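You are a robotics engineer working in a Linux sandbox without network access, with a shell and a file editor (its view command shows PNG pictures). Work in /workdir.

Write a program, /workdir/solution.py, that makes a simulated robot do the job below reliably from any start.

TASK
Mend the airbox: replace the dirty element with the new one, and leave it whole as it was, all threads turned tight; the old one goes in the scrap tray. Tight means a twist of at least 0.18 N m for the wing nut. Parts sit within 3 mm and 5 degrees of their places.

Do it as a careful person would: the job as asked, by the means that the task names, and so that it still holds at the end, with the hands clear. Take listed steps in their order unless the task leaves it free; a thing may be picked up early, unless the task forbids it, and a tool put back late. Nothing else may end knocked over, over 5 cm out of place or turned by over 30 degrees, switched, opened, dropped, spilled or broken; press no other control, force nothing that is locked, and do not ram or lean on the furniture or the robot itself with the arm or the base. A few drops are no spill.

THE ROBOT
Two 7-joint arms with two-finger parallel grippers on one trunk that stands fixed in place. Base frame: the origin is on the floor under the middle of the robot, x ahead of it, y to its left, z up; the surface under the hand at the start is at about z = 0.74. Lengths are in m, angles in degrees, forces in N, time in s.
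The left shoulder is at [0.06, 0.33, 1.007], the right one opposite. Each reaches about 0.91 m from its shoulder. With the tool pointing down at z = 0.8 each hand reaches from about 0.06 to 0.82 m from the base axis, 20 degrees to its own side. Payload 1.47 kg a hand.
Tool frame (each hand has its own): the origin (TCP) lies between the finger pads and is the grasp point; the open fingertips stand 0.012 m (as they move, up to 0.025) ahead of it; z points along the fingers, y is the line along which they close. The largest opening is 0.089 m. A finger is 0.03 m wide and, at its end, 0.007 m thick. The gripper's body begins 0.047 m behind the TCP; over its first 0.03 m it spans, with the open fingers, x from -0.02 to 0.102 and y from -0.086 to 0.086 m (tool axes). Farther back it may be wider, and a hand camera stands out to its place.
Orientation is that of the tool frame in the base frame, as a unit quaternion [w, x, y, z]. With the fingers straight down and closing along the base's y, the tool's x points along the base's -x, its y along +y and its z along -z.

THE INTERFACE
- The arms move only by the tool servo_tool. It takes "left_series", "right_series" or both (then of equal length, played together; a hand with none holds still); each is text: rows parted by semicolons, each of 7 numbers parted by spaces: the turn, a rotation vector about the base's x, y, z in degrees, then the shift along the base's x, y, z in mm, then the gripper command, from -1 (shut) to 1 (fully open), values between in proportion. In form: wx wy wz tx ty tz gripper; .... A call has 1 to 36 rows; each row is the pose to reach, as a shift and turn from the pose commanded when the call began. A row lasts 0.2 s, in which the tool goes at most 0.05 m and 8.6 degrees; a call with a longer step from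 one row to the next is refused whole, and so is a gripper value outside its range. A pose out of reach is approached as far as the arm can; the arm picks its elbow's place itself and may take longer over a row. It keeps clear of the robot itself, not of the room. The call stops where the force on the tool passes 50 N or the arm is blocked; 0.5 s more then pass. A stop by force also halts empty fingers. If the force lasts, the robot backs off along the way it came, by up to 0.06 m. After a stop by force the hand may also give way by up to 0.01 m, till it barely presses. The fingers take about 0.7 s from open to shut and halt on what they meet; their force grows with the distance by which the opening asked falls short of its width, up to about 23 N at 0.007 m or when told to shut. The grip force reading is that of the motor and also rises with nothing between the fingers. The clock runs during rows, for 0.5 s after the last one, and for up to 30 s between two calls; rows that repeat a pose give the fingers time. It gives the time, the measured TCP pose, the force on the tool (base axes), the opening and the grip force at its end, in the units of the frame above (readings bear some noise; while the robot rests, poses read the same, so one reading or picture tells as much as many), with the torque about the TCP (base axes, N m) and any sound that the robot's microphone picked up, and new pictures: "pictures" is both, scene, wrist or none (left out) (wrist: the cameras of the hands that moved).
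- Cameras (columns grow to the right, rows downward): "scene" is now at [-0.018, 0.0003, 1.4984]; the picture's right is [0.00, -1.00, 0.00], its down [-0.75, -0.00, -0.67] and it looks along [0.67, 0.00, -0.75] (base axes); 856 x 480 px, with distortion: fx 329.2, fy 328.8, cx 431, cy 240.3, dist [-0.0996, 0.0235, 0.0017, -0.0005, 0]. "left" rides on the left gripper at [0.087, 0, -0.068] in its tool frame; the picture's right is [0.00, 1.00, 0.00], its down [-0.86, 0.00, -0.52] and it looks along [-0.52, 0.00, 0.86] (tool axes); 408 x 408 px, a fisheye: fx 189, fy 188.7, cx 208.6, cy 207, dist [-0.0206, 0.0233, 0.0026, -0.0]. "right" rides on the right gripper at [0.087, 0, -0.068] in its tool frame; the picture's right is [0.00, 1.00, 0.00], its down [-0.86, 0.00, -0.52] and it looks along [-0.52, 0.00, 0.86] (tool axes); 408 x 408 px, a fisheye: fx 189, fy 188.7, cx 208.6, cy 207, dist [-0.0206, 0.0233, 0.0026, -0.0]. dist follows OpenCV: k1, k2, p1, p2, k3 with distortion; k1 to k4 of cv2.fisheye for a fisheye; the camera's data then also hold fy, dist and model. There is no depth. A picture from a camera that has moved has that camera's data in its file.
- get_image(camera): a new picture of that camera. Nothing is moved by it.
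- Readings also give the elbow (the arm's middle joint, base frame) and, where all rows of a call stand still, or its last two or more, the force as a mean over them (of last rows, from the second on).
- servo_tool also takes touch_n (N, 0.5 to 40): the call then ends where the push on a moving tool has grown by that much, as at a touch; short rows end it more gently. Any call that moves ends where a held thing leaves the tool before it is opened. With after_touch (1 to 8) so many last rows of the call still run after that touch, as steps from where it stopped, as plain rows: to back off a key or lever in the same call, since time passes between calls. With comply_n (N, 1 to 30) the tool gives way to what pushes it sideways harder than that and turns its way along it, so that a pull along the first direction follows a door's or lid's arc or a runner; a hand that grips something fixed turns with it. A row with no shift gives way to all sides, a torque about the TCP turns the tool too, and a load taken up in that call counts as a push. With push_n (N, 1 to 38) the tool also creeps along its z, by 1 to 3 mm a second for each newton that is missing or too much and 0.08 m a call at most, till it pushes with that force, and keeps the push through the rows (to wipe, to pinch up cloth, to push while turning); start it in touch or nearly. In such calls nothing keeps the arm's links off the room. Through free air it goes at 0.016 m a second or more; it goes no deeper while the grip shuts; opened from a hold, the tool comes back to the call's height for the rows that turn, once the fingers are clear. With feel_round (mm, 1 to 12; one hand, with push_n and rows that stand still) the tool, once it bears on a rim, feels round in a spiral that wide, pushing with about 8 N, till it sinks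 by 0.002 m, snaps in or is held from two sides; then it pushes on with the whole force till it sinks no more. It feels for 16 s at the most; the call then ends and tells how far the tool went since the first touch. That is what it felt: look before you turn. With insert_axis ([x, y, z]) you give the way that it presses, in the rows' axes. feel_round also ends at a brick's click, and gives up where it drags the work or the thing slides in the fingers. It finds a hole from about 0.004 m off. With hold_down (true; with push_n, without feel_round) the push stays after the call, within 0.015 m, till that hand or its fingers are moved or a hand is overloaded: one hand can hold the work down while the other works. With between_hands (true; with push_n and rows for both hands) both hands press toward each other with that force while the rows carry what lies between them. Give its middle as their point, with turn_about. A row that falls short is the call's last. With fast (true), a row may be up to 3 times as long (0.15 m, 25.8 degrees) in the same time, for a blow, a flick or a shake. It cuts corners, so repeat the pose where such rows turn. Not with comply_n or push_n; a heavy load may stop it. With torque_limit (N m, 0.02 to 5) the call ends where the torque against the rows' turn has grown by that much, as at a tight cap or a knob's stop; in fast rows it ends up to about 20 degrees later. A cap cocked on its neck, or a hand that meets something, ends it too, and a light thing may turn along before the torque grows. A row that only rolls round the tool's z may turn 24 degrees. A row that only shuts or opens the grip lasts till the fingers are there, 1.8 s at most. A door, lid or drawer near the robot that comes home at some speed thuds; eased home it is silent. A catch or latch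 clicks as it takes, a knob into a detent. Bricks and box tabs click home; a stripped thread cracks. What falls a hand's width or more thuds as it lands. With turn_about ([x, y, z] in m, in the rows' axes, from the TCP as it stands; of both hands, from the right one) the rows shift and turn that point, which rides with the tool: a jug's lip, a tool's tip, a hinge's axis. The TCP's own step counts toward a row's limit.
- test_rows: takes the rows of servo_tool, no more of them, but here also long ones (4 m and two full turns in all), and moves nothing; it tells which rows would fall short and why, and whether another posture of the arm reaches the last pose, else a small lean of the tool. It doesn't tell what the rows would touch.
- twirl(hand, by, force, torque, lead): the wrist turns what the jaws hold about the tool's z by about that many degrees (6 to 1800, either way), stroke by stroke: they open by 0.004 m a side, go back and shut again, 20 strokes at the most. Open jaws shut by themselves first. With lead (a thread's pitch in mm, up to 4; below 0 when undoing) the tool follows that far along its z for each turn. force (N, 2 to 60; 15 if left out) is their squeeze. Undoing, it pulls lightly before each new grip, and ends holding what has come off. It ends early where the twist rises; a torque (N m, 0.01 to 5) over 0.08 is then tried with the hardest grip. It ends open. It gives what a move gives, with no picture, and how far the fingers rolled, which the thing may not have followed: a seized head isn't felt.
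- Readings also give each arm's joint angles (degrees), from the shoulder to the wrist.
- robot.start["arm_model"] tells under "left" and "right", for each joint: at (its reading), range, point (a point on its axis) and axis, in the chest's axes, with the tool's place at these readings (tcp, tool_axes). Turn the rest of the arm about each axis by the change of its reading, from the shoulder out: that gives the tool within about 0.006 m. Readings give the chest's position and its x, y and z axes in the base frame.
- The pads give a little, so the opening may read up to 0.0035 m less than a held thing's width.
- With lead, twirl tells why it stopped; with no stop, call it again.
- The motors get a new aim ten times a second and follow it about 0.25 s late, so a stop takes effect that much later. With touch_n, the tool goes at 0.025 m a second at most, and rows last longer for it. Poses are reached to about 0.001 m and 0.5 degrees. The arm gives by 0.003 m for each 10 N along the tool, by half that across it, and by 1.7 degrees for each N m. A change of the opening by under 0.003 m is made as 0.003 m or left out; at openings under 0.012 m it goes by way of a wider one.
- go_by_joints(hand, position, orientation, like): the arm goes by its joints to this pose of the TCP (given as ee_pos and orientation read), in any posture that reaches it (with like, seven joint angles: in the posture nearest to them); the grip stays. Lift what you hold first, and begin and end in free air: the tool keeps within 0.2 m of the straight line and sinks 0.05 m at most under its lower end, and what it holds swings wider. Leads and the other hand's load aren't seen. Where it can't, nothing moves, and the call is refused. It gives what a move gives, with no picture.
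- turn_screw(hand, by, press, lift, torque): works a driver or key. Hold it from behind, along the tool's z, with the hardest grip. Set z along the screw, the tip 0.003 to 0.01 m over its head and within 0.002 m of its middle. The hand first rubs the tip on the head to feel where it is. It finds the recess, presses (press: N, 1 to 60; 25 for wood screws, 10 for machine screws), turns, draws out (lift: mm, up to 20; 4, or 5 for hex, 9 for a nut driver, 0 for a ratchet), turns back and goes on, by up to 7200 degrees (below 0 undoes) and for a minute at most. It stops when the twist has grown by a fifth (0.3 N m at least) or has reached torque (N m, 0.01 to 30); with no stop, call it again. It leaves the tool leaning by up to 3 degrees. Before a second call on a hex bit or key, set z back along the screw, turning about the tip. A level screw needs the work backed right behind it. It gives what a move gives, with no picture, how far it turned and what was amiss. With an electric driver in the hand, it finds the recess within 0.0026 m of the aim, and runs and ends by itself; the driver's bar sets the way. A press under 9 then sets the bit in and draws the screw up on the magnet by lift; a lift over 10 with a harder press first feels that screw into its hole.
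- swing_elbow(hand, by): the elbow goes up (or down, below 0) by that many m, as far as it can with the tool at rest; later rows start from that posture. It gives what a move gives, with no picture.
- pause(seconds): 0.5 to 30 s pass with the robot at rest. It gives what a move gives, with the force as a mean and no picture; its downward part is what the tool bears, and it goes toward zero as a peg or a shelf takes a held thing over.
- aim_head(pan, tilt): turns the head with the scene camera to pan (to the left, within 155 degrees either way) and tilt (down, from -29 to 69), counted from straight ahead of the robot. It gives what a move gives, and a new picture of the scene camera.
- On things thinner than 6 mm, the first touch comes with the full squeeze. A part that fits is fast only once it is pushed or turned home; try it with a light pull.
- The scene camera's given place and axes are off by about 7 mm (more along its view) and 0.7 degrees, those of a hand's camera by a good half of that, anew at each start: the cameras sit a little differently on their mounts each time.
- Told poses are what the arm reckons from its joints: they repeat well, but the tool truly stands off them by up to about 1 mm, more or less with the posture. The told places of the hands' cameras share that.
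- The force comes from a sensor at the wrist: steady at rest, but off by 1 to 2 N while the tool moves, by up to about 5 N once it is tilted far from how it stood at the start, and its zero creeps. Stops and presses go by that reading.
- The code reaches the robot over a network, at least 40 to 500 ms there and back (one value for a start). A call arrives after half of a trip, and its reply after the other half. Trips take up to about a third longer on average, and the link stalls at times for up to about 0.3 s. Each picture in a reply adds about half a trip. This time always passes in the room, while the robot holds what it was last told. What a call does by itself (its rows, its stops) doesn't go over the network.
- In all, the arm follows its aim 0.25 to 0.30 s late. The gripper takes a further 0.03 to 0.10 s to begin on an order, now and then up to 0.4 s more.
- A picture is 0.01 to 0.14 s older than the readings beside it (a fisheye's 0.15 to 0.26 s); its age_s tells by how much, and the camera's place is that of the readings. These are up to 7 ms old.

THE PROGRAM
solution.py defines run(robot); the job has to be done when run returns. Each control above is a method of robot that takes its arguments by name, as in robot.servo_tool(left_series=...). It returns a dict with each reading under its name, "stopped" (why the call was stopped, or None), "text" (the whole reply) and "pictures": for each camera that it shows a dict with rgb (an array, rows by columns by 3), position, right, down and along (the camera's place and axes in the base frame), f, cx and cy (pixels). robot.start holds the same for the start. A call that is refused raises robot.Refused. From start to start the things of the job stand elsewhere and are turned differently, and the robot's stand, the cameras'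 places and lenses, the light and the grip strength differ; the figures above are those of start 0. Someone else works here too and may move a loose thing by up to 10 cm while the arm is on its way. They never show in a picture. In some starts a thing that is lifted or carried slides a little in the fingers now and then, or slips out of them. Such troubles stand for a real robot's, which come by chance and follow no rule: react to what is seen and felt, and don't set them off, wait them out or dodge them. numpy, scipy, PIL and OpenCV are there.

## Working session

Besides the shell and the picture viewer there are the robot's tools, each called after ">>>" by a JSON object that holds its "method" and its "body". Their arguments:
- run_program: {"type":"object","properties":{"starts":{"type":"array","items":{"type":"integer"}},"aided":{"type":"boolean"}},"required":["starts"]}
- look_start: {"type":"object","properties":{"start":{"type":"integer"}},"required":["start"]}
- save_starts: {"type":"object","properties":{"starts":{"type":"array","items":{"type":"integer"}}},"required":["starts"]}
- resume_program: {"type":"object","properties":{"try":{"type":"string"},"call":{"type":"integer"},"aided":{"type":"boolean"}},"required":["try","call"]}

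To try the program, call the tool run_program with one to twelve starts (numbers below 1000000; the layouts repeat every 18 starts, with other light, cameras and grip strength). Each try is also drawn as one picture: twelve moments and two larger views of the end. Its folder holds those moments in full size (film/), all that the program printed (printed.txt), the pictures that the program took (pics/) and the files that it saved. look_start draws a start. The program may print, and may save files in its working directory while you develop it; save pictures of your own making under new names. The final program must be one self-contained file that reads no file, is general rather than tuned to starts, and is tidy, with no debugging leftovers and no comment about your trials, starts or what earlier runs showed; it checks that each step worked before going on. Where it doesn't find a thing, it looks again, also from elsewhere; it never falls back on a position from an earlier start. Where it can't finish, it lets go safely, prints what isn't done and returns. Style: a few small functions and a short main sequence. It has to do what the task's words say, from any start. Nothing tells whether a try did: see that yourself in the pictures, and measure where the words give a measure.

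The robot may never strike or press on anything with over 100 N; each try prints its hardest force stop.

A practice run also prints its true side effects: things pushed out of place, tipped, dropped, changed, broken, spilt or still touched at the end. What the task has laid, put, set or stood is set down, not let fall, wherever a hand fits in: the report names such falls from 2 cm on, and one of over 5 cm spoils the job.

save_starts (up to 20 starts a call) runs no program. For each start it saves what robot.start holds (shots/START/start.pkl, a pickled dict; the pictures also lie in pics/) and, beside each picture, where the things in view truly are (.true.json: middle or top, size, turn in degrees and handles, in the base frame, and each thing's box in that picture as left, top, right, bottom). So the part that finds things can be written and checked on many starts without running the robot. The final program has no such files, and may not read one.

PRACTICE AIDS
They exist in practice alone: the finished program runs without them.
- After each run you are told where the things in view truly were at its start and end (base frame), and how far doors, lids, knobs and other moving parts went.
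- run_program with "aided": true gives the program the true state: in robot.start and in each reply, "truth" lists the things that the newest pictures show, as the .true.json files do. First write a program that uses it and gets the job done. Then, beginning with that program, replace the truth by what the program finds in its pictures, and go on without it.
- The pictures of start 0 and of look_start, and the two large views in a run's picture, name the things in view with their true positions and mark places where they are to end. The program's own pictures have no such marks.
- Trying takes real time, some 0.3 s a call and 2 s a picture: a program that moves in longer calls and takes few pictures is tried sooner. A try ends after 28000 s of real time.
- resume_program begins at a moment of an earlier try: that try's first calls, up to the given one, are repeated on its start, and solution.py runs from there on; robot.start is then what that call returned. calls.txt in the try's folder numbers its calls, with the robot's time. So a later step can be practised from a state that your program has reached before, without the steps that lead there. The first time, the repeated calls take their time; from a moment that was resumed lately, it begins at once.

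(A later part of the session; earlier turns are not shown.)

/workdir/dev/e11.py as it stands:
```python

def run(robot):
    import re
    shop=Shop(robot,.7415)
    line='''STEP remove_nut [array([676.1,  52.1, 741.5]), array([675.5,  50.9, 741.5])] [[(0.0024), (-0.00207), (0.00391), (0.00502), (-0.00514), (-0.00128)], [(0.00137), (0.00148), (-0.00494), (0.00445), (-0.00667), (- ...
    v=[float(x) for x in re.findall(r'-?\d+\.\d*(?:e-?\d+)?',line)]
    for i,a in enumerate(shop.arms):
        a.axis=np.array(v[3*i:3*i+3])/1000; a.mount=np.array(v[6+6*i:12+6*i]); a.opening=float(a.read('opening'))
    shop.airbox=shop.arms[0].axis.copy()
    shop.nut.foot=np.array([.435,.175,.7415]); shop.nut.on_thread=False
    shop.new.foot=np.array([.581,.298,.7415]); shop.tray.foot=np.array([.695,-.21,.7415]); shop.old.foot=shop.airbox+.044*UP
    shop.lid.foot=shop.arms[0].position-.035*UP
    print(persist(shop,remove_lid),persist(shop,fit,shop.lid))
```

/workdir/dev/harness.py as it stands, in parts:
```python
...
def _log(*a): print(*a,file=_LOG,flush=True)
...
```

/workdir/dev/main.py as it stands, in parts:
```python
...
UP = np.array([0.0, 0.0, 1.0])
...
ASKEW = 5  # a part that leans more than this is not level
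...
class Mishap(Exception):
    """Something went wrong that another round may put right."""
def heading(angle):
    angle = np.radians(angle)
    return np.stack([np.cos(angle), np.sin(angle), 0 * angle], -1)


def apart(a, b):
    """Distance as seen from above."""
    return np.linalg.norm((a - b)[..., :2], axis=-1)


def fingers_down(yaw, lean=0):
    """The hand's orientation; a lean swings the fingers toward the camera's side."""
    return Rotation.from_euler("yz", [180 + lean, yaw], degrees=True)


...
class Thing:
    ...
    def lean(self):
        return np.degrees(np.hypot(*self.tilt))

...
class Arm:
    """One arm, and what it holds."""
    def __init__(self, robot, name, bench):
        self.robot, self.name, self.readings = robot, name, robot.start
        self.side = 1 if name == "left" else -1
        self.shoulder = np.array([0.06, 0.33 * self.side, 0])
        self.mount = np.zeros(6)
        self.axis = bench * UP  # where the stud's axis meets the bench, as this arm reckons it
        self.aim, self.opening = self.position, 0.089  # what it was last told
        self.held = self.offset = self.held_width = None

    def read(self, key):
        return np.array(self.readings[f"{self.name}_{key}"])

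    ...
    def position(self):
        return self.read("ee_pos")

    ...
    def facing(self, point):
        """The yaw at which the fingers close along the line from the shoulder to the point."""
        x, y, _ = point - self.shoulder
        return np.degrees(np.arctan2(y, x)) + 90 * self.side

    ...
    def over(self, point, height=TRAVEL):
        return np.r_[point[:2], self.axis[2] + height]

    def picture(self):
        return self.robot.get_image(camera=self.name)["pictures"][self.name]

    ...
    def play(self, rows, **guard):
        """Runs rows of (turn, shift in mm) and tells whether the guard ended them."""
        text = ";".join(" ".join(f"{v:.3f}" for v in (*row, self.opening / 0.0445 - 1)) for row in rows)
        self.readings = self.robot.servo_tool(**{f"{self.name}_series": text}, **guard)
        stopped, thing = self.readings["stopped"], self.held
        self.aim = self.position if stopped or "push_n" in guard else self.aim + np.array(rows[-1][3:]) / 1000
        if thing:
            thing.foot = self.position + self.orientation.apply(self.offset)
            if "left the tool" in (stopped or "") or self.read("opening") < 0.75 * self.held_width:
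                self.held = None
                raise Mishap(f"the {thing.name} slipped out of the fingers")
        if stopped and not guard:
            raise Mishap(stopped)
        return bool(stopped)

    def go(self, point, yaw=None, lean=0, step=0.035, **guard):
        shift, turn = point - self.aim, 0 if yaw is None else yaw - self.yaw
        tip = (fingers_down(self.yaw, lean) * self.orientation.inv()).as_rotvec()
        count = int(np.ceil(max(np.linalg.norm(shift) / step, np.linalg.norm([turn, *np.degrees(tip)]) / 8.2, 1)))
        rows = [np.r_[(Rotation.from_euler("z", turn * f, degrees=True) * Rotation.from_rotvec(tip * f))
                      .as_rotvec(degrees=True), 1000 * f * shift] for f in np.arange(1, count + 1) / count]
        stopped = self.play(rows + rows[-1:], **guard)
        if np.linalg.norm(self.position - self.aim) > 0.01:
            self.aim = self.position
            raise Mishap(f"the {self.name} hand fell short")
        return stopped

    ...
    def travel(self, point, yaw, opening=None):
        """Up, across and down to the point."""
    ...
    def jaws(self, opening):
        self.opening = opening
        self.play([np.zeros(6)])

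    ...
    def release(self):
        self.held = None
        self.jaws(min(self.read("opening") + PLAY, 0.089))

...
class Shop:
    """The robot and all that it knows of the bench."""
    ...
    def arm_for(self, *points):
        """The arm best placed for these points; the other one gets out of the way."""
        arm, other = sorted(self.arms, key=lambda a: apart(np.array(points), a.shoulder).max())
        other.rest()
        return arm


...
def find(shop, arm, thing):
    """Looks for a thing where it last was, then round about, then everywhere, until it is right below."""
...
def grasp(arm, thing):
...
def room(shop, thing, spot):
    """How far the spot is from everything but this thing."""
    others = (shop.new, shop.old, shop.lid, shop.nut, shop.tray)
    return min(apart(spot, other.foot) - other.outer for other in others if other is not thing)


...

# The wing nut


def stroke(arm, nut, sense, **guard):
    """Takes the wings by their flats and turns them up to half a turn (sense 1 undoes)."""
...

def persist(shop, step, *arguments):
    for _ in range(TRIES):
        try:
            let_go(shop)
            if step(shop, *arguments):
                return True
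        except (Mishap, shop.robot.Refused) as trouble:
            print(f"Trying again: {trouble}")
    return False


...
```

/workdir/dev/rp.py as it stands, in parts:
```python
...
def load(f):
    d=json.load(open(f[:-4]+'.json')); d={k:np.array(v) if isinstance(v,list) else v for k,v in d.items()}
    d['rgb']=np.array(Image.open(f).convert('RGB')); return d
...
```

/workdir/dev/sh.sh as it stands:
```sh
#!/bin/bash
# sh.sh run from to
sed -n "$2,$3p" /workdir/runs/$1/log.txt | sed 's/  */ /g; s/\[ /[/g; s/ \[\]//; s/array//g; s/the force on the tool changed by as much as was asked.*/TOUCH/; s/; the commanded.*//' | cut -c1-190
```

```bash
cd /workdir; bash dev/sh.sh 033_start0 1 24 | sed 's/q [-0-9. ]* \[/[/'; echo; for s in 1 3 14 17; do echo == $s; grep -B2 -A1 'MISHAP the lid \(slipped\|has\)' runs/032_start$s/log.txt | sed 's/  */ /g' | cut -c1-150; done; grep -h 'STEP fit\|TUCK right \|feel_round' runs/031_start109/log.txt 2>/dev/null | head -3; grep -n . runs/031_start109/calls.txt | sed -n '150,185p' | cut -c1-60
```

```text
STEP remove_lid [([676.1, 52.1, 741.5]), ([675.5, 50.9, 741.5])] [435. 175. 741.5]
497 l [628. 36.8 930.8] d [0.1 -0.3 -0.7] yaw 63 op 58.8 F [0.2 -0.1 0.5] Tz 0.0 J7 -87.6 ey 244 
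 SEE lid True search [607.2 89.5 803.1] lean 60.0 ang 0 ('err', ([11.2, 3.5, 3.1]), 92.0, 61)
499 l [579.5 103.6 930.9] d [-0.5 0.6 -0.6] yaw 66 op 58.8 F [0. -0.3 0.2] Tz 0.01 J7 -88.3 ey 279 
 SEE lid True search [606.3 83.3 807.8] lean 61.0 ang 0 ('err', ([10.3, -2.7, 7.8]), 92.0, 61)
503 l [578.7 98. 930.3] d [-0.5 0.6 -1.2] yaw 153 op 58.8 F [0. -0.1 0.2] Tz 0.0 J7 -4.1 ey 265 
508 l [544.1 115.6 846. ] d [-0.2 0.1 -0.6] yaw 153 op 58.8 F [-0.4 0. 0.4] Tz 0.05 J7 -35.7 ey 382 ['touch_n'] 
 SEE lid True check [605.9 83.8 807.5] lean 61.0 ang 0 ('err', ([9.9, -2.2, 7.5]), 92.0, 61)
511 l [578.2 98.5 824. ] d [-0.5 0.6 -0.5] yaw 153 op 58.8 F [-0.1 0.2 0.9] Tz 0.01 J7 -39.7 ey 375 ['touch_n'] 
 SEE lid True check [605.8 83.7 807.6] lean 61.0 ang 0 ('err', ([9.8, -2.3, 7.6]), 92.0, 61)
513 l [578.3 98.3 824.2] d [-0.4 0.4 -0.3] yaw 153 op 38.8 F [-0.1 0.1 0.9] Tz 0.04 J7 -39.7 ey 375 
 SEE lid True check [606.3 85. 807.6] lean 60.9 ang 0 ('err', ([10.3, -2. , 7.6]), 93.0, 61)
516 l [578.4 98.8 930.9] d [-0.3 0.9 -0.6] yaw 153 op 38.5 F [0.1 -0.1 -1.7] Tz 0.0 J7 -12.5 ey 224 HELD lid err [-2.4 -1.3 -1.8] tilt 0 
520 l [469.8 9.7 931.3] d [-0.4 0.3 -0.2] yaw 52 op 38.1 F [0.1 -0.1 -1.8] Tz 0.0 J7 -92.3 ey 253 HELD lid err [-0.4 0.3 -1.2] tilt 1 
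522 l [470.1 10.1 809.8] d [-0.1 0.7 -0.6] yaw 52 op 38.1 F [0.1 0. -1.4] Tz 0.0 J7 -96.3 ey 212 HELD lid err [-0.7 0.8 -1.7] tilt 1 
525 l [470. 9.5 776.4] d [0. 0. 0.] yaw 52 op 38.1 F [0.1 0. -1.8] Tz 0.0 J7 -97.1 ey 200 ['touch_n'] HELD lid err [-0.5 0.4 -1.3] tilt 0 13 (left hand): TOUCH
526 l [470.2 9.4 776.6] d [0.2 -0.1 0.2] yaw 52 op 58.8 F [0.1 -0.2 0.3] Tz 0.0 J7 -97.1 ey 200 
529 l [469.7 10.3 931.3] d [-0.3 0.8 -0.2] yaw 52 op 58.8 F [0. -0.4 0.5] Tz 0.0 J7 -92.7 ey 253 
530 l [469.7 8.9 931.3] d [-0.7 0.6 -0.2] yaw 52 op 58.8 F [0.2 -0.2 0.6] Tz 0.01 J7 -92.1 ey 252 
 SEE lid True search [471.1 10.8 741.1] lean 0.4 ang 0 ('err', ([1.1, 1.8, 1.1]), 15.0, 0)
STEP fit [([676.1, 52.1, 741.5]), ([675.5, 50.9, 741.5])] [435. 175. 741.5]
532 l [471.1 11. 931.3] d [0. -0.1 -0.2] yaw 52 op 58.8 F [0.1 -0.3 1. ] Tz 0.0 J7 -92.4 ey 253 
 SEE lid True search [470.8 10.7 741.3] lean 0.4 ang 0 ('err', ([0.8, 1.7, 1.3]), 15.0, 0)
534 l [471.1 11. 931.2] d [0.2 0. -0.3] yaw 52 op 58.8 F [0.3 -0.1 0.7] Tz 0.0 J7 -92.7 ey 254 

== 1
519 r [493.6 -73.2 930.3] d [0.2 0. 0.1] yaw -191 op 39.6 F [ 0.2 0.3 -2.3] Tz -0.01 J7 40.8 ey -276 [] HELD lid err [-0.4 0.8 -0.3] tilt 1 
524 r [442.5 4.8 929.8] d [-0.1 -0.1 -0.4] yaw -49 op 39.6 F [ 0.1 0.2 -2.1] Tz 0.0 J7 -88.8 ey -269 [] HELD lid err [-0. -1.1 0.2] tilt 1 
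MISHAP the lid slipped out of the fingers
526 r [441.8 4.6 807.6] d [0. 0. 0.] yaw -49 op 1.3 F [-0.1 0. 0. ] Tz 0.0 J7 -88.6 ey -236 [] HELD lid err [ 3.8 -2.1 -32.6] tilt 0 6 (right hand): t
--
767 r [501.4 -51.8 816.7] d [0.2 0.1 0.4] yaw -200 op 38.8 F [-0.3 0.4 0.2] Tz -0.04 J7 120.2 ey -222 [] 
 SEE lid True check q 0.78 0.85 [522.1 -59.7 789.9] lean 39.9 ang 0 ('err', array([ 7.1, -2.7, 3.9]), -69.0, 41)
MISHAP the lid slipped out of the fingers
770 r [501.2 -50.8 921.7] d [0. 0. 0.] yaw -200 op 0.0 F [ 0.1 0.3 -0.2] Tz -0.03 J7 54.0 ey -268 [] HELD lid err [ 10.3 -1.2 -101. ] tilt 40 6 (right
== 3
281 l [574.8 100.3 862.9] d [ 0.2 -0.2 0.1] yaw 66 op 39.5 F [ 0.1 -0.1 0.1] Tz 0.0 J7 -91.7 ey 253 [] 
 SEE lid True check q 0.78 0.82 [574.3 100.8 828.1] lean 0.5 ang 0 ('err', array([-0.7, 0.8, 1.1]), -90.0, 0)
MISHAP the lid slipped out of the fingers
282 l [574.3 100.2 931.1] d [0. 0. 0.] yaw 66 op 0.0 F [-0.2 0.2 -0.2] Tz -0.01 J7 -91.1 ey 263 [] HELD lid err [ 1.1 -0.7 -69.3] tilt 0 5 (left hand)
--
314 l [446.3 69.2 816. ] d [ 0.2 -0.1 -0.8] yaw 194 op 39.3 F [-0.3 0. -0.1] Tz -0.01 J7 127.1 ey 267 [] 
 SEE lid True check q 0.76 0.84 [467.3 75.9 789.9] lean 39.9 ang 0 ('err', array([7.3, 3.9, 3.9]), -83.0, 40)
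MISHAP the lid slipped out of the fingers
316 l [446.2 69.1 887.9] d [0. 0. 0.] yaw 194 op 0.0 F [-0.1 0. -0.4] Tz 0.0 J7 66.5 ey 297 [] HELD lid err [ 2.3 -0.8 -70. ] tilt 40 4 (left hand): t
--
409 l [447.6 66.2 816.8] d [-0.6 -0.2 -0.6] yaw 195 op 38.7 F [-0.7 0.5 -0.1] Tz 0.0 J7 128.1 ey 275 [] 
 SEE lid True check q 0.76 0.84 [468.9 73.2 790.5] lean 40.0 ang 0 ('err', array([7.9, 3.2, 4.5]), 123.0, 41)
MISHAP the lid slipped out of the fingers
411 l [447.9 66.8 897.9] d [0. 0. 0.] yaw 195 op 0.0 F [ 0. 0. -0.2] Tz 0.0 J7 61.8 ey 298 [] HELD lid err [ 5.6 7.4 -78.1] tilt 41 5 (left hand): the
== 14
614 l [526. 248.3 775.5] d [0.1 0.3 0.5] yaw 80 op 39.9 F [ 0.1 -0.5 -0.1] Tz -0.02 J7 -97.0 ey 281 [] 
 SEE lid True check q 0.79 0.86 [526.1 247.4 740.2] lean 0.2 ang 0 ('err', array([ 0.1, -0.6, 0.2]), -42.0, 0)
MISHAP the lid slipped out of the fingers
616 l [525.8 247.6 858.1] d [0. 0. 0.] yaw 80 op 0.0 F [-0.1 -0.7 -0.5] Tz -0.03 J7 -92.5 ey 301 [] HELD lid err [ 0.9 1. -82.8] tilt 0 5 (left hand):
== 17
360 r [422.2 27.7 776.1] d [0.3 0.5 0.9] yaw -45 op 59.7 F [ 0.3 -0.4 0.6] Tz 0.01 J7 -78.3 ey -245 ['touch_n'] 
 SEE lid False check q 0.18 0.03 [421.8 27.1 740.2] lean 0.3 ang 0 ('err', array([29.8, 65.1, 0.2]), -75.0, 0)
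MISHAP the lid has moved
363 r [421.6 27.8 930.8] d [-0.3 0.6 0.8] yaw -45 op 59.7 F [ 0.3 -0.1 0.6] Tz 0.0 J7 -86.0 ey -276 [] 
150:150 361.2 s servo_tool
151:151 361.6 s get_image
152:152 363.3 s servo_tool
153:153 363.6 s get_image
154:154 367.5 s servo_tool
155:155 367.8 s get_image
156:156 369.3 s servo_tool
157:157 374.2 s servo_tool
158:158 374.5 s get_image
159:159 376.7 s servo_tool
160:160 377.9 s servo_tool
161:161 378.3 s get_image
162:162 379.9 s servo_tool
163:163 380.2 s get_image
164:164 382.3 s servo_tool
165:165 385.5 s servo_tool
166:166 388.9 s servo_tool
167:167 392.5 s servo_tool
168:168 392.8 s get_image
169:169 394.3 s servo_tool
170:170 399.1 s servo_tool
171:171 399.4 s get_image
172:172 402.7 s servo_tool
173:173 403.0 s get_image
174:174 404.7 s servo_tool
175:175 405.0 s get_image
176:176 407.6 s servo_tool
177:177 411.1 s servo_tool
178:178 412.7 s servo_tool
179:179 413.1 s get_image
180:180 416.9 s servo_tool
181:181 418.1 s servo_tool
182:182 420.3 s servo_tool
183:183 422.4 s servo_tool
184:184 425.9 s servo_tool
185:185 429.2 s servo_tool
```

```bash
cd /workdir; cat > dev/e12.py <<'E'

def run(robot):
    """Drops the lid on its way back to the airbox, then lets the real step fit it."""
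    shop=Shop(robot); rng=np.random.default_rng(int(abs(robot.start['left_ee_pos'][0])*1e6)); lid=shop.lid
    for st in ((survey,),(remove_nut,),(remove_lid,),(scrap_element,),(fit,shop.new)): persist(shop,*st)
    def tr(A):
        r=robot.get_image(camera=A.name); out=[]
        for t in r['truth']:
            if t['name'] in('airbox lid','new element'): out.append((t['name'][-3:],*np.round((np.array(t['centre'])-A.axis)*1000).tolist(),t['tilt']))
        return out
    def take(shop):
        arm=shop.arm_for(shop.airbox); find(shop,arm,lid); grasp(arm,lid); arm.travel(arm.over(arm.axis+(d+.06)*heading(a)),arm.facing(arm.axis)); return True
    for i in range(6):
        a=rng.uniform(135,225); d=rng.uniform(.0,.15)
        if not persist(shop,take): break
        A=[a for a in shop.arms if a.held][0]
        rows=[np.r_[0,0,0,-20*k*heading(a),-1] for k in range(1,4)]+[np.r_[0,0,0,-(60+10*k)*heading(a),.4] for k in range(1,3)]
        A.readings=robot.servo_tool(**{A.name+'_series':';'.join(' '.join('%.2f'%v for v in r) for r in rows)})
        A.aim=A.position; A.opening=.062; A.held=None; lid.foot=A.position-.035*UP
        robot.pause(seconds=1); t=tr(A); _log('DROP',i,t)
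        ok=persist(shop,fit,lid); print(i,'dropped %.0f at %.0f'%(d*1000,a),'->',t,'recovered',ok,tr(A),flush=True)
        if not ok: break
    else: print('nut',persist(shop,fasten_nut))
E
cat dev/main.py dev/harness.py dev/e12.py > solution.py
```

```text
(no output)
```

>>> {"method": "run_program", "body": {"starts": [2,4,5,7,13,15], "aided": true}}

```text
start 2: the program ran to its end; ended at 763 s after 378 calls; force stops 0; side effects: none; picture: runs/034_start2/film.png
truly, at the start (base frame, m): new element middle [0.621, 0.195, 0.764], turned -143.0 degrees; airbox lid middle [0.575, 0.0, 0.839], turned -90.0 degrees; wing nut middle [0.575, 0.0, 0.861], turned -90.0 degrees; dirty element middle [0.575, 0.0, 0.808], turned -90.0 degrees; scrap tray top [0.595, -0.26, 0.744], turned -90.0 degrees; scrap tray middle [0.595, -0.26, 0.755], turned -90.0 degrees
truly, at the end (base frame, m): new element middle [0.576, 0.0, 0.808], turned -162.0 degrees; airbox lid middle [0.36, -0.076, 0.752], turned 11.0 degrees; wing nut middle [0.326, -0.154, 0.75], turned -40.0 degrees; dirty element middle [0.595, -0.261, 0.768], turned -113.0 degrees; scrap tray top [0.595, -0.26, 0.744], turned -90.0 degrees; scrap tray middle [0.595, -0.26, 0.755], turned -90.0 degrees
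Trying again: the lid slipped out of the fingers
Trying again: the lid slipped out of the fingers
0 dropped 41 at 202 -> [('ent', 1.0, 0.0, 68.0, 0), ('lid', -135.0, -75.0, 12.0, 0)] recovered True [('ent', 1.0, 0.0, 68.0, 0), ('lid', -1.0, 0.0, 99.0, 0)]
1 dropped 17 at 155 -> [('ent', 1.0, -1.0, 68.0, 0), ('lid', -99.0, 67.0, 58.0, 40)] recovered True [('ent', 1.0, 0.0, 68.0, 0), ('lid', 0.0, 0.0, 99.0, 0)]
Trying again: the lid slipped out of the fingers
Trying again: the fingers missed the lid
Trying again: the fingers missed the lid
Trying again: the fingers missed the lid
Trying again: the fingers missed the lid
Trying again: the fingers missed the lid
Trying again: the fingers missed the lid
Trying again: the fingers missed the lid
Trying again: the fingers missed the lid
Trying again: the fingers missed the lid

start 4: the program ran to its end; ended at 702 s after 348 calls; force stops 0; side effects: none; picture: runs/034_start4/film.png
truly, at the start (base frame, m): new element middle [0.512, 0.423, 0.764], turned -97.0 degrees; airbox lid middle [0.575, 0.05, 0.839], turned -90.0 degrees; wing nut middle [0.575, 0.05, 0.861], turned -90.0 degrees; dirty element middle [0.575, 0.05, 0.808], turned -90.0 degrees; scrap tray top [0.595, -0.21, 0.744], turned -90.0 degrees; scrap tray middle [0.595, -0.21, 0.755], turned -90.0 degrees
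truly, at the end (base frame, m): new element middle [0.575, 0.052, 0.808], turned -136.0 degrees; airbox lid middle [0.352, 0.006, 0.752], turned 27.0 degrees; wing nut middle [0.374, 0.23, 0.75], turned -30.0 degrees; dirty element middle [0.595, -0.21, 0.768], turned -114.0 degrees; scrap tray top [0.595, -0.21, 0.744], turned -90.0 degrees; scrap tray middle [0.595, -0.21, 0.755], turned -90.0 degrees
Trying again: the lid slipped out of the fingers
0 dropped 115 at 156 -> [('ent', 0.0, -1.0, 68.0, 0), ('lid', -119.0, 41.0, 57.0, 39)] recovered True [('ent', 0.0, -1.0, 68.0, 0), ('lid', 0.0, -1.0, 99.0, 0)]
Trying again: the fingers missed the lid
Trying again: the fingers missed the lid
Trying again: the fingers missed the lid
Trying again: the fingers missed the lid
Trying again: the fingers missed the lid
Trying again: the fingers missed the lid
Trying again: the fingers missed the lid
Trying again: the fingers missed the lid
Trying again: the fingers missed the lid
Trying again: the fingers missed the lid
1 dropped 71 at 199 -> [('ent', -1.0, 2.0, 68.0, 0), ('lid', -224.0, -44.0, 12.0, 180)] recovered False [('ent', -1.0, 2.0, 68.0, 0), ('lid', -224.0, -44.0, 12.0, 180)]

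start 5: the program ran to its end; ended at 827 s after 462 calls; force stops 0; side effects: none; picture: runs/034_start5/film.png
truly, at the start (base frame, m): new element middle [0.569, 0.103, 0.764], turned -56.0 degrees; airbox lid middle [0.575, -0.1, 0.839], turned -90.0 degrees; wing nut middle [0.575, -0.1, 0.861], turned -90.0 degrees; dirty element middle [0.575, -0.1, 0.808], turned -90.0 degrees; scrap tray top [0.595, -0.36, 0.744], turned -90.0 degrees; scrap tray middle [0.595, -0.36, 0.755], turned -90.0 degrees
truly, at the end (base frame, m): new element middle [0.577, -0.1, 0.808], turned -67.0 degrees; airbox lid middle [0.357, -0.196, 0.752], turned -135.0 degrees; wing nut middle [0.365, 0.071, 0.75], turned -150.0 degrees; dirty element middle [0.594, -0.357, 0.768], turned -116.0 degrees; scrap tray middle [0.595, -0.36, 0.755], turned -90.0 degrees
0 dropped 93 at 214 -> [('ent', 1.0, -1.0, 68.0, 0), ('lid', -157.0, -19.0, 12.0, 0)] recovered True [('ent', 1.0, -1.0, 68.0, 0), ('lid', 1.0, -1.0, 99.0, 0)]
1 dropped 101 at 153 -> [('ent', 2.0, -2.0, 68.0, 0), ('lid', -110.0, 46.0, 58.0, 40)] recovered True [('ent', 1.0, -2.0, 68.0, 0), ('lid', 0.0, -2.0, 99.0, 0)]
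2 dropped 119 at 224 -> [('ent', 1.0, 0.0, 68.0, 0), ('lid', -78.0, -96.0, 58.0, 40)] recovered True [('ent', 0.0, -1.0, 68.0, 0), ('lid', 0.0, -2.0, 99.0, 0)]
3 dropped 101 at 162 -> [('ent', 2.0, -1.0, 68.0, 0), ('lid', -120.0, 9.0, 58.0, 40)] recovered True [('ent', 1.0, -1.0, 68.0, 0), ('lid', 1.0, -1.0, 99.0, 0)]
4 dropped 141 at 151 -> [('ent', 2.0, -2.0, 68.0, 0), ('lid', -95.0, 71.0, 58.0, 40)] recovered True [('ent', 0.0, -1.0, 68.0, 0), ('lid', -1.0, -1.0, 99.0, 0)]
Trying again: the fingers missed the lid
Trying again: the fingers missed the lid
Trying again: the fingers missed the lid
Trying again: the fingers missed the lid
Trying again: the fingers missed the lid
Trying again: the fingers missed the lid
Trying again: the fingers missed the lid
Trying again: the fingers missed the lid
Trying again: the fingers missed the lid
Trying again: the fingers missed the lid
5 dropped 67 at 188 -> [('ent', 2.0, -1.0, 68.0, 0), ('lid', -218.0, -97.0, 12.0, 180)] recovered False [('ent', 2.0, -1.0, 68.0, 0), ('lid', -218.0, -97.0, 12.0, 180)]

start 7: the program ran to its end; ended at 992 s after 464 calls; force stops 0; side effects: none; picture: runs/034_start7/film.png
truly, at the start (base frame, m): new element middle [0.594, 0.281, 0.764], turned -97.0 degrees; airbox lid middle [0.625, 0.05, 0.839], turned -90.0 degrees; wing nut middle [0.625, 0.05, 0.861], turned -90.0 degrees; dirty element middle [0.625, 0.05, 0.808], turned -90.0 degrees; scrap tray top [0.645, -0.21, 0.744], turned -90.0 degrees
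truly, at the end (base frame, m): new element middle [0.626, 0.05, 0.808], turned -118.0 degrees; airbox lid middle [0.625, 0.05, 0.839], turned 56.0 degrees; wing nut middle [0.625, 0.05, 0.861], turned 144.0 degrees; dirty element middle [0.646, -0.211, 0.768], turned -112.0 degrees; scrap tray top [0.645, -0.21, 0.744], turned -90.0 degrees; leaflet middle [0.887, -0.064, 0.873], turned -83.0 degrees; scrap tray middle [0.645, -0.21, 0.755], turned -90.0 degrees
0 dropped 94 at 181 -> [('ent', 1.0, -1.0, 68.0, 0), ('lid', -115.0, -33.0, 58.0, 40)] recovered True [('ent', 1.0, -1.0, 68.0, 0), ('lid', -0.0, -1.0, 99.0, 0)]
1 dropped 49 at 160 -> [('ent', 1.0, -2.0, 68.0, 0), ('lid', -44.0, 109.0, 58.0, 40)] recovered True [('ent', 1.0, -2.0, 68.0, 0), ('lid', -0.0, -2.0, 99.0, 0)]
2 dropped 119 at 151 -> [('ent', 1.0, -2.0, 68.0, 0), ('lid', -116.0, 27.0, 58.0, 40)] recovered True [('ent', 1.0, -2.0, 68.0, 0), ('lid', 1.0, -1.0, 99.0, 0)]
3 dropped 127 at 205 -> [('ent', 1.0, -1.0, 68.0, 0), ('lid', -105.0, -56.0, 58.0, 40)] recovered True [('ent', 1.0, -1.0, 68.0, 0), ('lid', -0.0, -2.0, 99.0, 0)]
4 dropped 11 at 154 -> [('ent', 1.0, -1.0, 68.0, 0), ('lid', -133.0, -75.0, 12.0, 0)] recovered True [('ent', 1.0, -1.0, 68.0, 0), ('lid', -0.0, -2.0, 99.0, 0)]
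5 dropped 120 at 195 -> [('ent', 1.0, -1.0, 68.0, 0), ('lid', -113.0, -41.0, 58.0, 40)] recovered True [('ent', 1.0, -1.0, 68.0, 0), ('lid', -0.0, -1.0, 99.0, 0)]
nut True

start 13: the program ran to its end; ended at 746 s after 360 calls; force stops 0; side effects: none; picture: runs/034_start13/film.png
truly, at the start (base frame, m): new element middle [0.532, 0.268, 0.764], turned 39.0 degrees; airbox lid middle [0.575, 0.05, 0.839], turned -90.0 degrees; wing nut middle [0.575, 0.05, 0.861], turned -90.0 degrees; dirty element middle [0.575, 0.05, 0.808], turned -90.0 degrees; scrap tray top [0.595, -0.21, 0.744], turned -90.0 degrees; scrap tray middle [0.595, -0.21, 0.755], turned -90.0 degrees
truly, at the end (base frame, m): new element middle [0.576, 0.049, 0.808], turned 19.0 degrees; airbox lid middle [0.441, 0.172, 0.752], turned -100.0 degrees; wing nut middle [0.335, 0.172, 0.75], turned -30.0 degrees; dirty element middle [0.595, -0.21, 0.768], turned -114.0 degrees; scrap tray top [0.595, -0.21, 0.744], turned -90.0 degrees; leaflet middle [0.827, 0.058, 0.873], turned -85.0 degrees; scrap tray middle [0.595, -0.21, 0.755], turned -90.0 degrees
Trying again: the new element has moved
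0 dropped 38 at 141 -> [('ent', 1.0, -2.0, 67.0, 0), ('lid', -87.0, 83.0, 57.0, 40)] recovered True [('ent', -0.0, -2.0, 67.0, 0), ('lid', -0.0, -1.0, 98.0, 0)]
1 dropped 4 at 198 -> [('ent', -0.0, -2.0, 67.0, 0), ('lid', -0.0, -1.0, 98.0, 0)] recovered True [('ent', -0.0, -2.0, 67.0, 0), ('lid', -0.0, -1.0, 98.0, 0)]
Trying again: the fingers missed the lid
Trying again: the fingers missed the lid
Trying again: the fingers missed the lid
Trying again: the fingers missed the lid
Trying again: the fingers missed the lid
Trying again: the fingers missed the lid
Trying again: the fingers missed the lid
Trying again: the fingers missed the lid
Trying again: the fingers missed the lid
Trying again: the fingers missed the lid
2 dropped 69 at 142 -> [('ent', 1.0, -2.0, 67.0, 0), ('lid', -134.0, 121.0, 11.0, 180)] recovered False [('ent', 1.0, -2.0, 67.0, 0), ('lid', -134.0, 121.0, 11.0, 180)]

start 15: the program ran to its end; ended at 763 s after 405 calls; force stops 0; side effects: none; picture: runs/034_start15/film.png
truly, at the start (base frame, m): new element middle [0.628, 0.163, 0.764], turned -21.0 degrees; airbox lid middle [0.575, -0.05, 0.839], turned -90.0 degrees; wing nut middle [0.575, -0.05, 0.861], turned -90.0 degrees; dirty element middle [0.575, -0.05, 0.808], turned -90.0 degrees; scrap tray top [0.595, -0.31, 0.744], turned -90.0 degrees
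truly, at the end (base frame, m): new element middle [0.576, -0.051, 0.808], turned -41.0 degrees; airbox lid middle [0.481, 0.023, 0.798], turned -5.0 degrees; wing nut middle [0.323, -0.147, 0.75], turned -150.0 degrees; dirty element middle [0.594, -0.307, 0.768], turned -116.0 degrees; scrap tray top [0.595, -0.31, 0.744], turned -90.0 degrees; scrap tray middle [0.595, -0.31, 0.755], turned -90.0 degrees; leaflet middle [0.862, -0.022, 0.873], turned -90.0 degrees
Trying again: the lid has moved
0 dropped 93 at 214 -> [('ent', 1.0, 1.0, 67.0, 0), ('lid', -101.0, -76.0, 56.0, 39)] recovered True [('ent', 1.0, 1.0, 67.0, 0), ('lid', -0.0, 1.0, 98.0, 0)]
Trying again: the lid slipped out of the fingers
Trying again: the lid slipped out of the fingers
Trying again: the right hand fell short
Trying again: the right hand fell short
Trying again: the right hand fell short
Trying again: the right hand fell short
Trying again: the right hand fell short
Trying again: the right hand fell short
Trying again: the right hand fell short
Trying again: the right hand fell short
Trying again: the right hand fell short
Trying again: the right hand fell short
1 dropped 101 at 153 -> [('ent', 1.0, -1.0, 67.0, 0), ('lid', -94.0, 73.0, 57.0, 41)] recovered False [('ent', 1.0, -1.0, 67.0, 0), ('lid', -94.0, 73.0, 57.0, 41)]
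```

```bash
cd /workdir; cp dev/main.py solution.py; n=$(grep -n 'DROP 1' runs/034_start15/log.txt | cut -d: -f1); bash dev/sh.sh 034_start15 $n $((n+22)) | sed 's/q [-0-9. ]* \[/[/'; echo; n=$(grep -n 'lid slipped' runs/034_start2/log.txt | tail -1 | cut -d: -f1); bash dev/sh.sh 034_start2 $((n-3)) $((n+8)) | sed 's/q [-0-9. ]* \[/[/'; echo; grep -h -A1 'MISHAP the lid slipped' runs/03[24]*/log.txt | grep -v 'MISHAP\|^--' | sed 's/  */ /g' | sed 's/F .*HELD/HELD/' | cut -c1-150; python3 -c "
import pickle
d=pickle.load(open('shots/0/start.pkl','rb'))
for j in d['arm_model']['right']['joints'] if 'joints' in d['arm_model']['right'] else [d['arm_model']['right']]: print(j)"
```

```text
DROP 1 [('ent', 1.0, -1.0, 67.0, 0), ('lid', -94.0, 73.0, 57.0, 41)]
STEP fit [([575.8, -51. , 740.7]), ([575.2, -50. , 740.7])] [322.8 -147.4 740.7]
 TUCK left [-69.9 366.1 1272.7] [-69.9 366.1 1272.7] [0.1 0.3 -0.3]
 TUCK right [232. -334.1 1250. ] [205.9 -305. 1265. ] [0.3 -0.2 0.5]
 TUCK right [205.9 -305. 1265. ] [205.9 -305. 1265. ] [0.2 -0.2 0.3]
532 r [503.4 -13. 931.4] d [0.4 0.1 0.7] yaw -55 op 58.8 F [-0.4 0.2 0.3] Tz 0.0 J7 -75.9 ey -312 
 TUCK right [213. -312.1 1261.9] [213. -312.1 1261.9] [0.4 -0. 0.7]
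 SEE lid True search [487.3 18. 788.9] lean 40.4 ang 0 ('err', ([6.3, -5. , 2.9]), -5.0, 41)
 TUCK right [213. -312.1 1261.9] [213. -312.1 1261.9] [0.4 -0. 0.7]
536 r [469.6 31.8 930.9] d [0.1 -0.2 0.2] yaw -51 op 58.8 F [-0.7 -0.1 0.4] Tz 0.0 J7 -68.2 ey -316 
 TUCK right [235. -316. 1247.] [222.1 -304. 1254.9] [0.1 0.1 0.5]
 SEE lid True search [487.1 17.6 789.2] lean 40.3 ang 0 ('err', ([6.1, -5.4, 3.2]), -5.0, 41)
 TUCK right [222.1 -304. 1254.9] [222.1 -304. 1254.9] [0.2 -0.1 0.3]
544 r [469.7 31.6 930.8] d [0.5 0. 0.1] yaw -218 op 58.8 F [-0.4 0. 0.3] Tz 0.01 J7 101.2 ey -322 
 TUCK right [242.8 -321.9 1241.9] [218.9 -302.1 1257. ] [0.5 0.1 0.3]
548 r [452.5 44.5 870.4] d [6.2 -5.1 20.2] yaw -218 op 58.8 F [-0.6 0.3 0.2] Tz 0.02 J7 134.4 ey -301 ['touch_n'] 
MISHAP the right hand fell short
 TUCK left [-69.9 366.1 1272.7] [-69.9 366.1 1272.7] [0.1 0.3 -0.4]
552 r [451.3 45.1 930.4] d [-1.2 0.6 -0.3] yaw -218 op 58.8 F [-0.4 0.3 0.3] Tz 0.0 J7 124.2 ey -355 
 TUCK right [347.1 -355. 1084. ] [216.1 -298.1 1258.2] [-0.2 -0.4 -0.3]
 TUCK right [216.1 -298.1 1258.2] [216.1 -298.1 1258.2] [-0.6 0.4 -0.5]
560 r [468.3 32.4 930.4] d [-0.9 0.8 -0.3] yaw -51 op 58.8 F [-0.5 0.1 0.3] Tz 0.0 J7 -53.1 ey -361 
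 TUCK right [305.1 -360.9 1174.1] [234. -315. 1248.1] [-0.2 0.5 0.3]

590 l [575.6 0.3 861.8] d [-0.1 0.6 -0.3] yaw 57 op 39.1 F [-0.5 -0.1 0.3] Tz 0.0 J7 -81.5 ey 256 
 SEE lid True check [576.3 -0.6 827.2] lean 0.0 ang 0 ('err', ([1.3, -0.6, 0.2]), -152.0, 0)
593 l [575. -0.3 929.6] d [-0.7 -0. -0.3] yaw 57 op 39.1 F [-0.1 -0.1 -1.8] Tz 0.0 J7 -82.7 ey 259 HELD lid err [-0.6 0.1 -0. ] tilt 0 
MISHAP the lid slipped out of the fingers
595 l [466.2 -2.2 929.6] d [0. 0. 0.] yaw 58 op 0.0 F [-0.1 0. 0.3] Tz 0.0 J7 -77.9 ey 278 HELD lid err [-99.8 -60. -140. ] tilt 157 7 (left hand): the held thing left the tool
596 l [466.4 -2.2 929.7] d [0.2 0. 0.1] yaw 58 op 20.9 F [0.1 -0.1 0.2] Tz -0.01 J7 -78.0 ey 278 
598 l [466.9 -2.6 930. ] d [0.1 0.4 0.1] yaw 51 op 60.0 F [-0.1 0.2 0. ] Tz 0.0 J7 -84.7 ey 279 
 SEE lid False search [466.8 -3. 895. ] lean 0.0 ang 0 ('err', ([106.8, 73. , 155. ]), 11.0, 180)
601 l [366.6 -2.3 929.4] d [-0.2 0.7 -0.5] yaw 43 op 60.0 F [-0.2 0.4 -0.1] Tz -0.01 J7 -90.5 ey 293 
 SEE lid True search [360.7 -76.6 758.7] lean 0.3 ang 0 ('err', ([0.7, -0.6, 18.7]), 11.0, 180)
604 l [360.9 -77.1 930.1] d [0.2 -0.3 0.2] yaw 36 op 60.0 F [-0.3 0.1 0.1] Tz 0.0 J7 -84.8 ey 268 
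 SEE lid True search [359.9 -76.5 759.3] lean 0.4 ang 0 ('err', ([-0.1, -0.5, 19.3]), 11.0, 180)

404 l [510.9 -24.9 932.2] d [0. 0. 0.] yaw 104 op 0.0 HELD lid err [ 3.3 5.4 -157.9] tilt 0 13 (left hand): the held thing left the tool; the commande
423 l [515.9 -16.7 930.6] d [0. 0. 0.] yaw 52 op 0.0 HELD lid err [ 2. -2.4 -155.9] tilt 0 9 (left hand): the held thing left the tool; the commanded 
526 r [441.8 4.6 807.6] d [0. 0. 0.] yaw -49 op 1.3 HELD lid err [ 3.8 -2.1 -32.6] tilt 0 6 (right hand): the held thing left the tool; the commanded 
770 r [501.2 -50.8 921.7] d [0. 0. 0.] yaw -200 op 0.0 HELD lid err [ 10.3 -1.2 -101. ] tilt 40 6 (right hand): the held thing left the tool; the comm
616 l [525.8 247.6 858.1] d [0. 0. 0.] yaw 80 op 0.0 HELD lid err [ 0.9 1. -82.8] tilt 0 5 (left hand): the held thing left the tool; the commanded po
282 l [574.3 100.2 931.1] d [0. 0. 0.] yaw 66 op 0.0 HELD lid err [ 1.1 -0.7 -69.3] tilt 0 5 (left hand): the held thing left the tool; the commanded 
316 l [446.2 69.1 887.9] d [0. 0. 0.] yaw 194 op 0.0 HELD lid err [ 2.3 -0.8 -70. ] tilt 40 4 (left hand): the held thing left the tool; the commanded
411 l [447.9 66.8 897.9] d [0. 0. 0.] yaw 195 op 0.0 HELD lid err [ 5.6 7.4 -78.1] tilt 41 5 (left hand): the held thing left the tool; the commanded 
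481 r [575.7 -49.9 931.4] d [0. 0. 0.] yaw -61 op 10.4 HELD lid err [ 0.7 -0.5 -69.8] tilt 0 5 (right hand): the held thing left the tool; the command
500 r [575.7 -49.9 931.3] d [0. 0. 0.] yaw -61 op 11.5 HELD lid err [ -0.6 -0. -69.6] tilt 0 5 (right hand): the held thing left the tool; the command
322 l [575.8 -0.9 928.8] d [0. 0. 0.] yaw 57 op 0.0 HELD lid err [ -1.6 1.1 -67.5] tilt 0 5 (left hand): the held thing left the tool; the commanded p
483 l [441.1 -76.2 857.7] d [0. 0. 0.] yaw 43 op 0.0 HELD lid err [ -2.8 3.8 -83. ] tilt 0 5 (left hand): the held thing left the tool; the commanded 
595 l [466.2 -2.2 929.6] d [0. 0. 0.] yaw 58 op 0.0 HELD lid err [ -99.8 -60. -140. ] tilt 157 7 (left hand): the held thing left the tool; the comman
437 l [379. -24.4 853.4] d [0. 0. 0.] yaw 42 op 0.0 HELD lid err [ 1.1 -2.7 -78.8] tilt 0 5 (left hand): the held thing left the tool; the commanded p
{'at': [45.39, -8.57, -16.02, 112.41, -2.41, 75.8, -149.92], 'range': [[-175.0, 175.0], [-116.0, 118.0], [-175.0, 175.0], [-3.0, 181.0], [-175.0, 175.0], [-95.0, 178.0], [-175.0, 175.0]], 'point': [[0.06, -0.33, 0.0], [0.06, -0.33, 0.0], [0.0293, -0.3611, 0.2897], [0.0747, -0.3357, 0.2972], [0.38, -0.1624, 0.2885], [0.38, -0.1624, 0.2885], [0.4457, -0.1242, 0.1916]], 'axis': [[0.0, 0.0, 1.0], [-0.7119, 0.7023, 0.0], [-0.1046, -0.1061, 0.9888], [-0.4926, 0.8693, 0.0411], [0.8386, 0.4867, -0.2446], [-0.5019, 0.8649, 0.0003], [0.0004, 0.0006, -1.0]], 'slides': [False, False, False, False, False, False, False], 'tcp': [0.4458, -0.1241, 0.0418], 'tool_axes': [[-1.0, -0.0008, -0.0004], [-0.0008, 1.0, 0.0006], [0.0004, 0.0006, -1.0]]}
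```

```bash
cd /workdir; python3 - <<'E'
s=open('dev/main.py').read()
def rep(a,b):
    global s
    assert s.count(a)==1,a
    s=s.replace(a,b)
rep('''        self.held = self.offset = self.held_width = None
''','''        self.held = self.offset = self.held_width = None
        self.shortfalls = 0  # in the current step
''')
rep('''            self.aim = self.position
            raise Mishap(f"the {self.name} hand fell short")''','''            self.aim, self.shortfalls = self.position, self.shortfalls + 1
            raise Mishap(f"the {self.name} hand fell short")''')
rep('''        """The arm best placed for these points; the other one gets out of the way."""
        arm, other = sorted(self.arms, key=lambda a: apart(np.array(points), a.shoulder).max())
''','''        """The arm best placed for these points, unless it has fallen short; the other one gets out of the way."""
        arm, other = sorted(self.arms, key=lambda a: apart(np.array(points), a.shoulder).max() + 0.1 * a.shortfalls)
''')
rep('''def persist(shop, step, *arguments):
''','''def persist(shop, step, *arguments):
    for arm in shop.arms:
        arm.shortfalls = 0
''')
open('dev/main.py','w').write(s)
import re
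L=[l for l in open('runs/034_start15/log.txt') if 'STEP remove_nut' in l][0].replace('np.float64','').strip()
e=open('dev/e11.py').read()
e=re.sub(r"    line='''.*'''","    line='''"+L+"'''",e)
e=e.replace('[.435,.175,.7415]','[.323,-.147,.7407]').replace('[.695,-.21,.7415]','[.595,-.31,.7407]').replace('shop.old.foot=shop.airbox+.044*UP','shop.old.foot=shop.tray.foot+.004*UP; shop.new.foot=shop.airbox+.044*UP')
e=e.replace('shop.arms[0].position-','shop.arms[1].position-').replace('persist(shop,remove_lid),','')
open('dev/e13.py','w').write(e)
E
awk 'length>120' dev/main.py; grep pause runs/034_start15/calls.txt; cat dev/main.py dev/harness.py dev/e13.py > solution.py
```

```text
206 422.7 s pause
290 527.1 s pause
```

>>> {"method": "resume_program", "body": {"try": "034_start15", "call": 290, "aided": true}}

```text
start 15: the program ran to its end; ended at 606 s after 45 calls; force stops 0; side effects: none; picture: runs/035_start15/film.png
truly, at the start (base frame, m): new element middle [0.628, 0.163, 0.764], turned -21.0 degrees; airbox lid middle [0.575, -0.05, 0.839], turned -90.0 degrees; wing nut middle [0.575, -0.05, 0.861], turned -90.0 degrees; dirty element middle [0.575, -0.05, 0.808], turned -90.0 degrees; scrap tray top [0.595, -0.31, 0.744], turned -90.0 degrees
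truly, at the end (base frame, m): new element middle [0.576, -0.051, 0.808], turned -42.0 degrees; airbox lid middle [0.576, -0.05, 0.839], turned -100.0 degrees; wing nut middle [0.323, -0.147, 0.75], turned -150.0 degrees; dirty element middle [0.594, -0.307, 0.768], turned -116.0 degrees; scrap tray top [0.595, -0.31, 0.744], turned -90.0 degrees; leaflet middle [0.862, -0.022, 0.873], turned -90.0 degrees; scrap tray middle [0.595, -0.31, 0.755], turned -90.0 degrees
Trying again: the right hand fell short
True
```

```bash
cd /workdir; cp dev/main.py dev/main_035.py; python3 - <<'E'
s=open('dev/main.py').read()
def rep(a,b):
    global s
    assert s.count(a)==1,a
    s=s.replace(a,b)
rep('''def fingers_down(yaw, lean=0):
    """The hand's orientation; a lean swings the fingers toward the camera's side."""
    return Rotation.from_euler("yz", [180 + lean, yaw], degrees=True)''','''def fingers_down(yaw, lean=0, cant=0):
    """The hand's orientation; a lean swings the fingers toward the camera's side, a cant puts one under the other."""
    return Rotation.from_euler("xyz", [cant, 180 + lean, yaw], degrees=True)''')
rep('def go(self, point, yaw=None, lean=0, step','def go(self, point, yaw=None, lean=0, cant=0, step')
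rep('fingers_down(self.yaw, lean) *','fingers_down(self.yaw, lean, cant * self.side) *')
rep('''

# The wing nut
''','''

def on_its_knob(arm, part):
    return isinstance(part, Lid) and part.lean() < ASKEW and abs(part.foot[2] - arm.axis[2] - 0.018) < 0.005


def turn_over(shop, arm, lid):
    """Pinches the rim of a lid that lies upside down, and leans it on the airbox with the knob outward."""
    yaw = max(arm.facing(lid.foot) + np.arange(-30, 31, 10),
              key=lambda yaw: room(shop, lid, lid.foot + 0.13 * heading(yaw + 90 * arm.side)))
    out = heading(yaw + 90 * arm.side)
    point = arm.over(lid.foot + (lid.outer - 0.01) * out, 0.037)
    arm.travel(point + 0.03 * out + 0.1 * UP, yaw, 0.04)
    for offset in (0.03, 0):
        if arm.go(point + offset * out, yaw, cant=45, step=0.005, touch_n=5):
            raise Mishap("there is no room for the fingers at the lid's rim")
    arm.jaws(0)
    arm.go(arm.over(lid.foot, 0.25), yaw, step=0.015)
    spot, yaw = arm.axis - [0.057, 0, 0], 90 * arm.side
    arm.go(spot + 0.22 * UP, yaw, cant=-25, step=0.02)
    arm.go(spot + 0.13 * UP, yaw, cant=-25, step=0.003, touch_n=3)
    arm.release()
    lid.foot = arm.axis - [0.09, 0, 0]


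# The wing nut
''')
rep('''        return True
    grasp(arm, lid)
''','''        return True
    if on_its_knob(arm, lid):
        return turn_over(shop, arm, lid)
    grasp(arm, lid)
''')
rep('''        return True
    grasp(arm, part)
''','''        return True
    if on_its_knob(arm, part):
        return turn_over(shop, arm, part)
    grasp(arm, part)
''')
open('dev/main.py','w').write(s)
E
grep -n 'arm.go(.*yaw, [0-9-]\|\.go(.*lean, [0-9]' dev/main.py; awk 'length>120' dev/main.py
cat > dev/mkres.py <<'E'
# mkres.py RUN STEP : a solution.py that rebuilds the shop from RUN's log and runs STEP
import sys,re
run,step=sys.argv[1:3]; log=open(f'/workdir/runs/{run}/log.txt').read().replace('np.float64','').splitlines()
line=[l for l in log if 'STEP remove_nut' in l][0]; last=[l for l in log if l.startswith('STEP')][-1]
nut=[float(x)/1000 for x in last[last.rindex('[')+1:-1].split()]
open('/workdir/solution.py','w').write(open('/workdir/dev/main.py').read()+open('/workdir/dev/harness.py').read()+f'''

def run(robot):
    import re
    shop=Shop(robot); v=[float(x) for x in re.findall(r'-?\\d+\\.\\d*(?:e-?\\d+)?',{line!r})]
    for i,a in enumerate(shop.arms):
        a.axis=np.array(v[3*i:3*i+3])/1000; a.mount=np.array(v[6+6*i:12+6*i]); a.opening=float(a.read('opening'))
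    shop.airbox=shop.arms[0].axis.copy(); shop.nut.foot=np.array({nut}); shop.nut.on_thread=False
    shop.tray.foot=shop.airbox+[.02,-.26,0]; shop.old.foot=shop.tray.foot+.004*UP; shop.new.foot=shop.airbox+.044*UP
    shop.lid.foot=min(shop.arms,key=lambda a:a.position[2]).position-.035*UP
    _j=Arm.jaws
    def j(self,o):
        _j(self,o); self.picture(); robot.get_image(camera='scene')
    Arm.jaws=j
    print({step})
''')
E
python3 dev/mkres.py 034_start4 'persist(shop,fit,shop.lid)'; grep pause runs/034_start4/calls.txt runs/034_start5/calls.txt runs/034_start13/calls.txt
```

```text
runs/034_start4/calls.txt:208 464.8 s pause
runs/034_start4/calls.txt:244 522.1 s pause
runs/034_start5/calls.txt:186 402.8 s pause
runs/034_start5/calls.txt:221 452.8 s pause
runs/034_start5/calls.txt:257 507.4 s pause
runs/034_start5/calls.txt:290 554.0 s pause
runs/034_start5/calls.txt:326 608.1 s pause
runs/034_start5/calls.txt:360 662.4 s pause
runs/034_start13/calls.txt:206 477.8 s pause
runs/034_start13/calls.txt:241 536.0 s pause
runs/034_start13/calls.txt:258 560.2 s pause
```

>>> {"method": "resume_program", "body": {"try": "034_start4", "call": 244, "aided": true}}

```text
start 4: the program ran to its end; ended at 599 s after 43 calls; force stops 0; side effects: none; picture: runs/036_start4/film.png
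truly, at the start (base frame, m): new element middle [0.512, 0.423, 0.764], turned -97.0 degrees; airbox lid middle [0.575, 0.05, 0.839], turned -90.0 degrees; wing nut middle [0.575, 0.05, 0.861], turned -90.0 degrees; dirty element middle [0.575, 0.05, 0.808], turned -90.0 degrees; scrap tray top [0.595, -0.21, 0.744], turned -90.0 degrees; scrap tray middle [0.595, -0.21, 0.755], turned -90.0 degrees
truly, at the end (base frame, m): new element middle [0.576, 0.05, 0.808], turned -137.0 degrees; airbox lid middle [0.575, 0.05, 0.839], turned 17.0 degrees; wing nut middle [0.374, 0.23, 0.75], turned -30.0 degrees; dirty element middle [0.595, -0.21, 0.768], turned -114.0 degrees; scrap tray top [0.595, -0.21, 0.744], turned -90.0 degrees; leaflet middle [0.831, 0.155, 0.873], turned -100.0 degrees; scrap tray middle [0.595, -0.21, 0.755], turned -90.0 degrees
True
```

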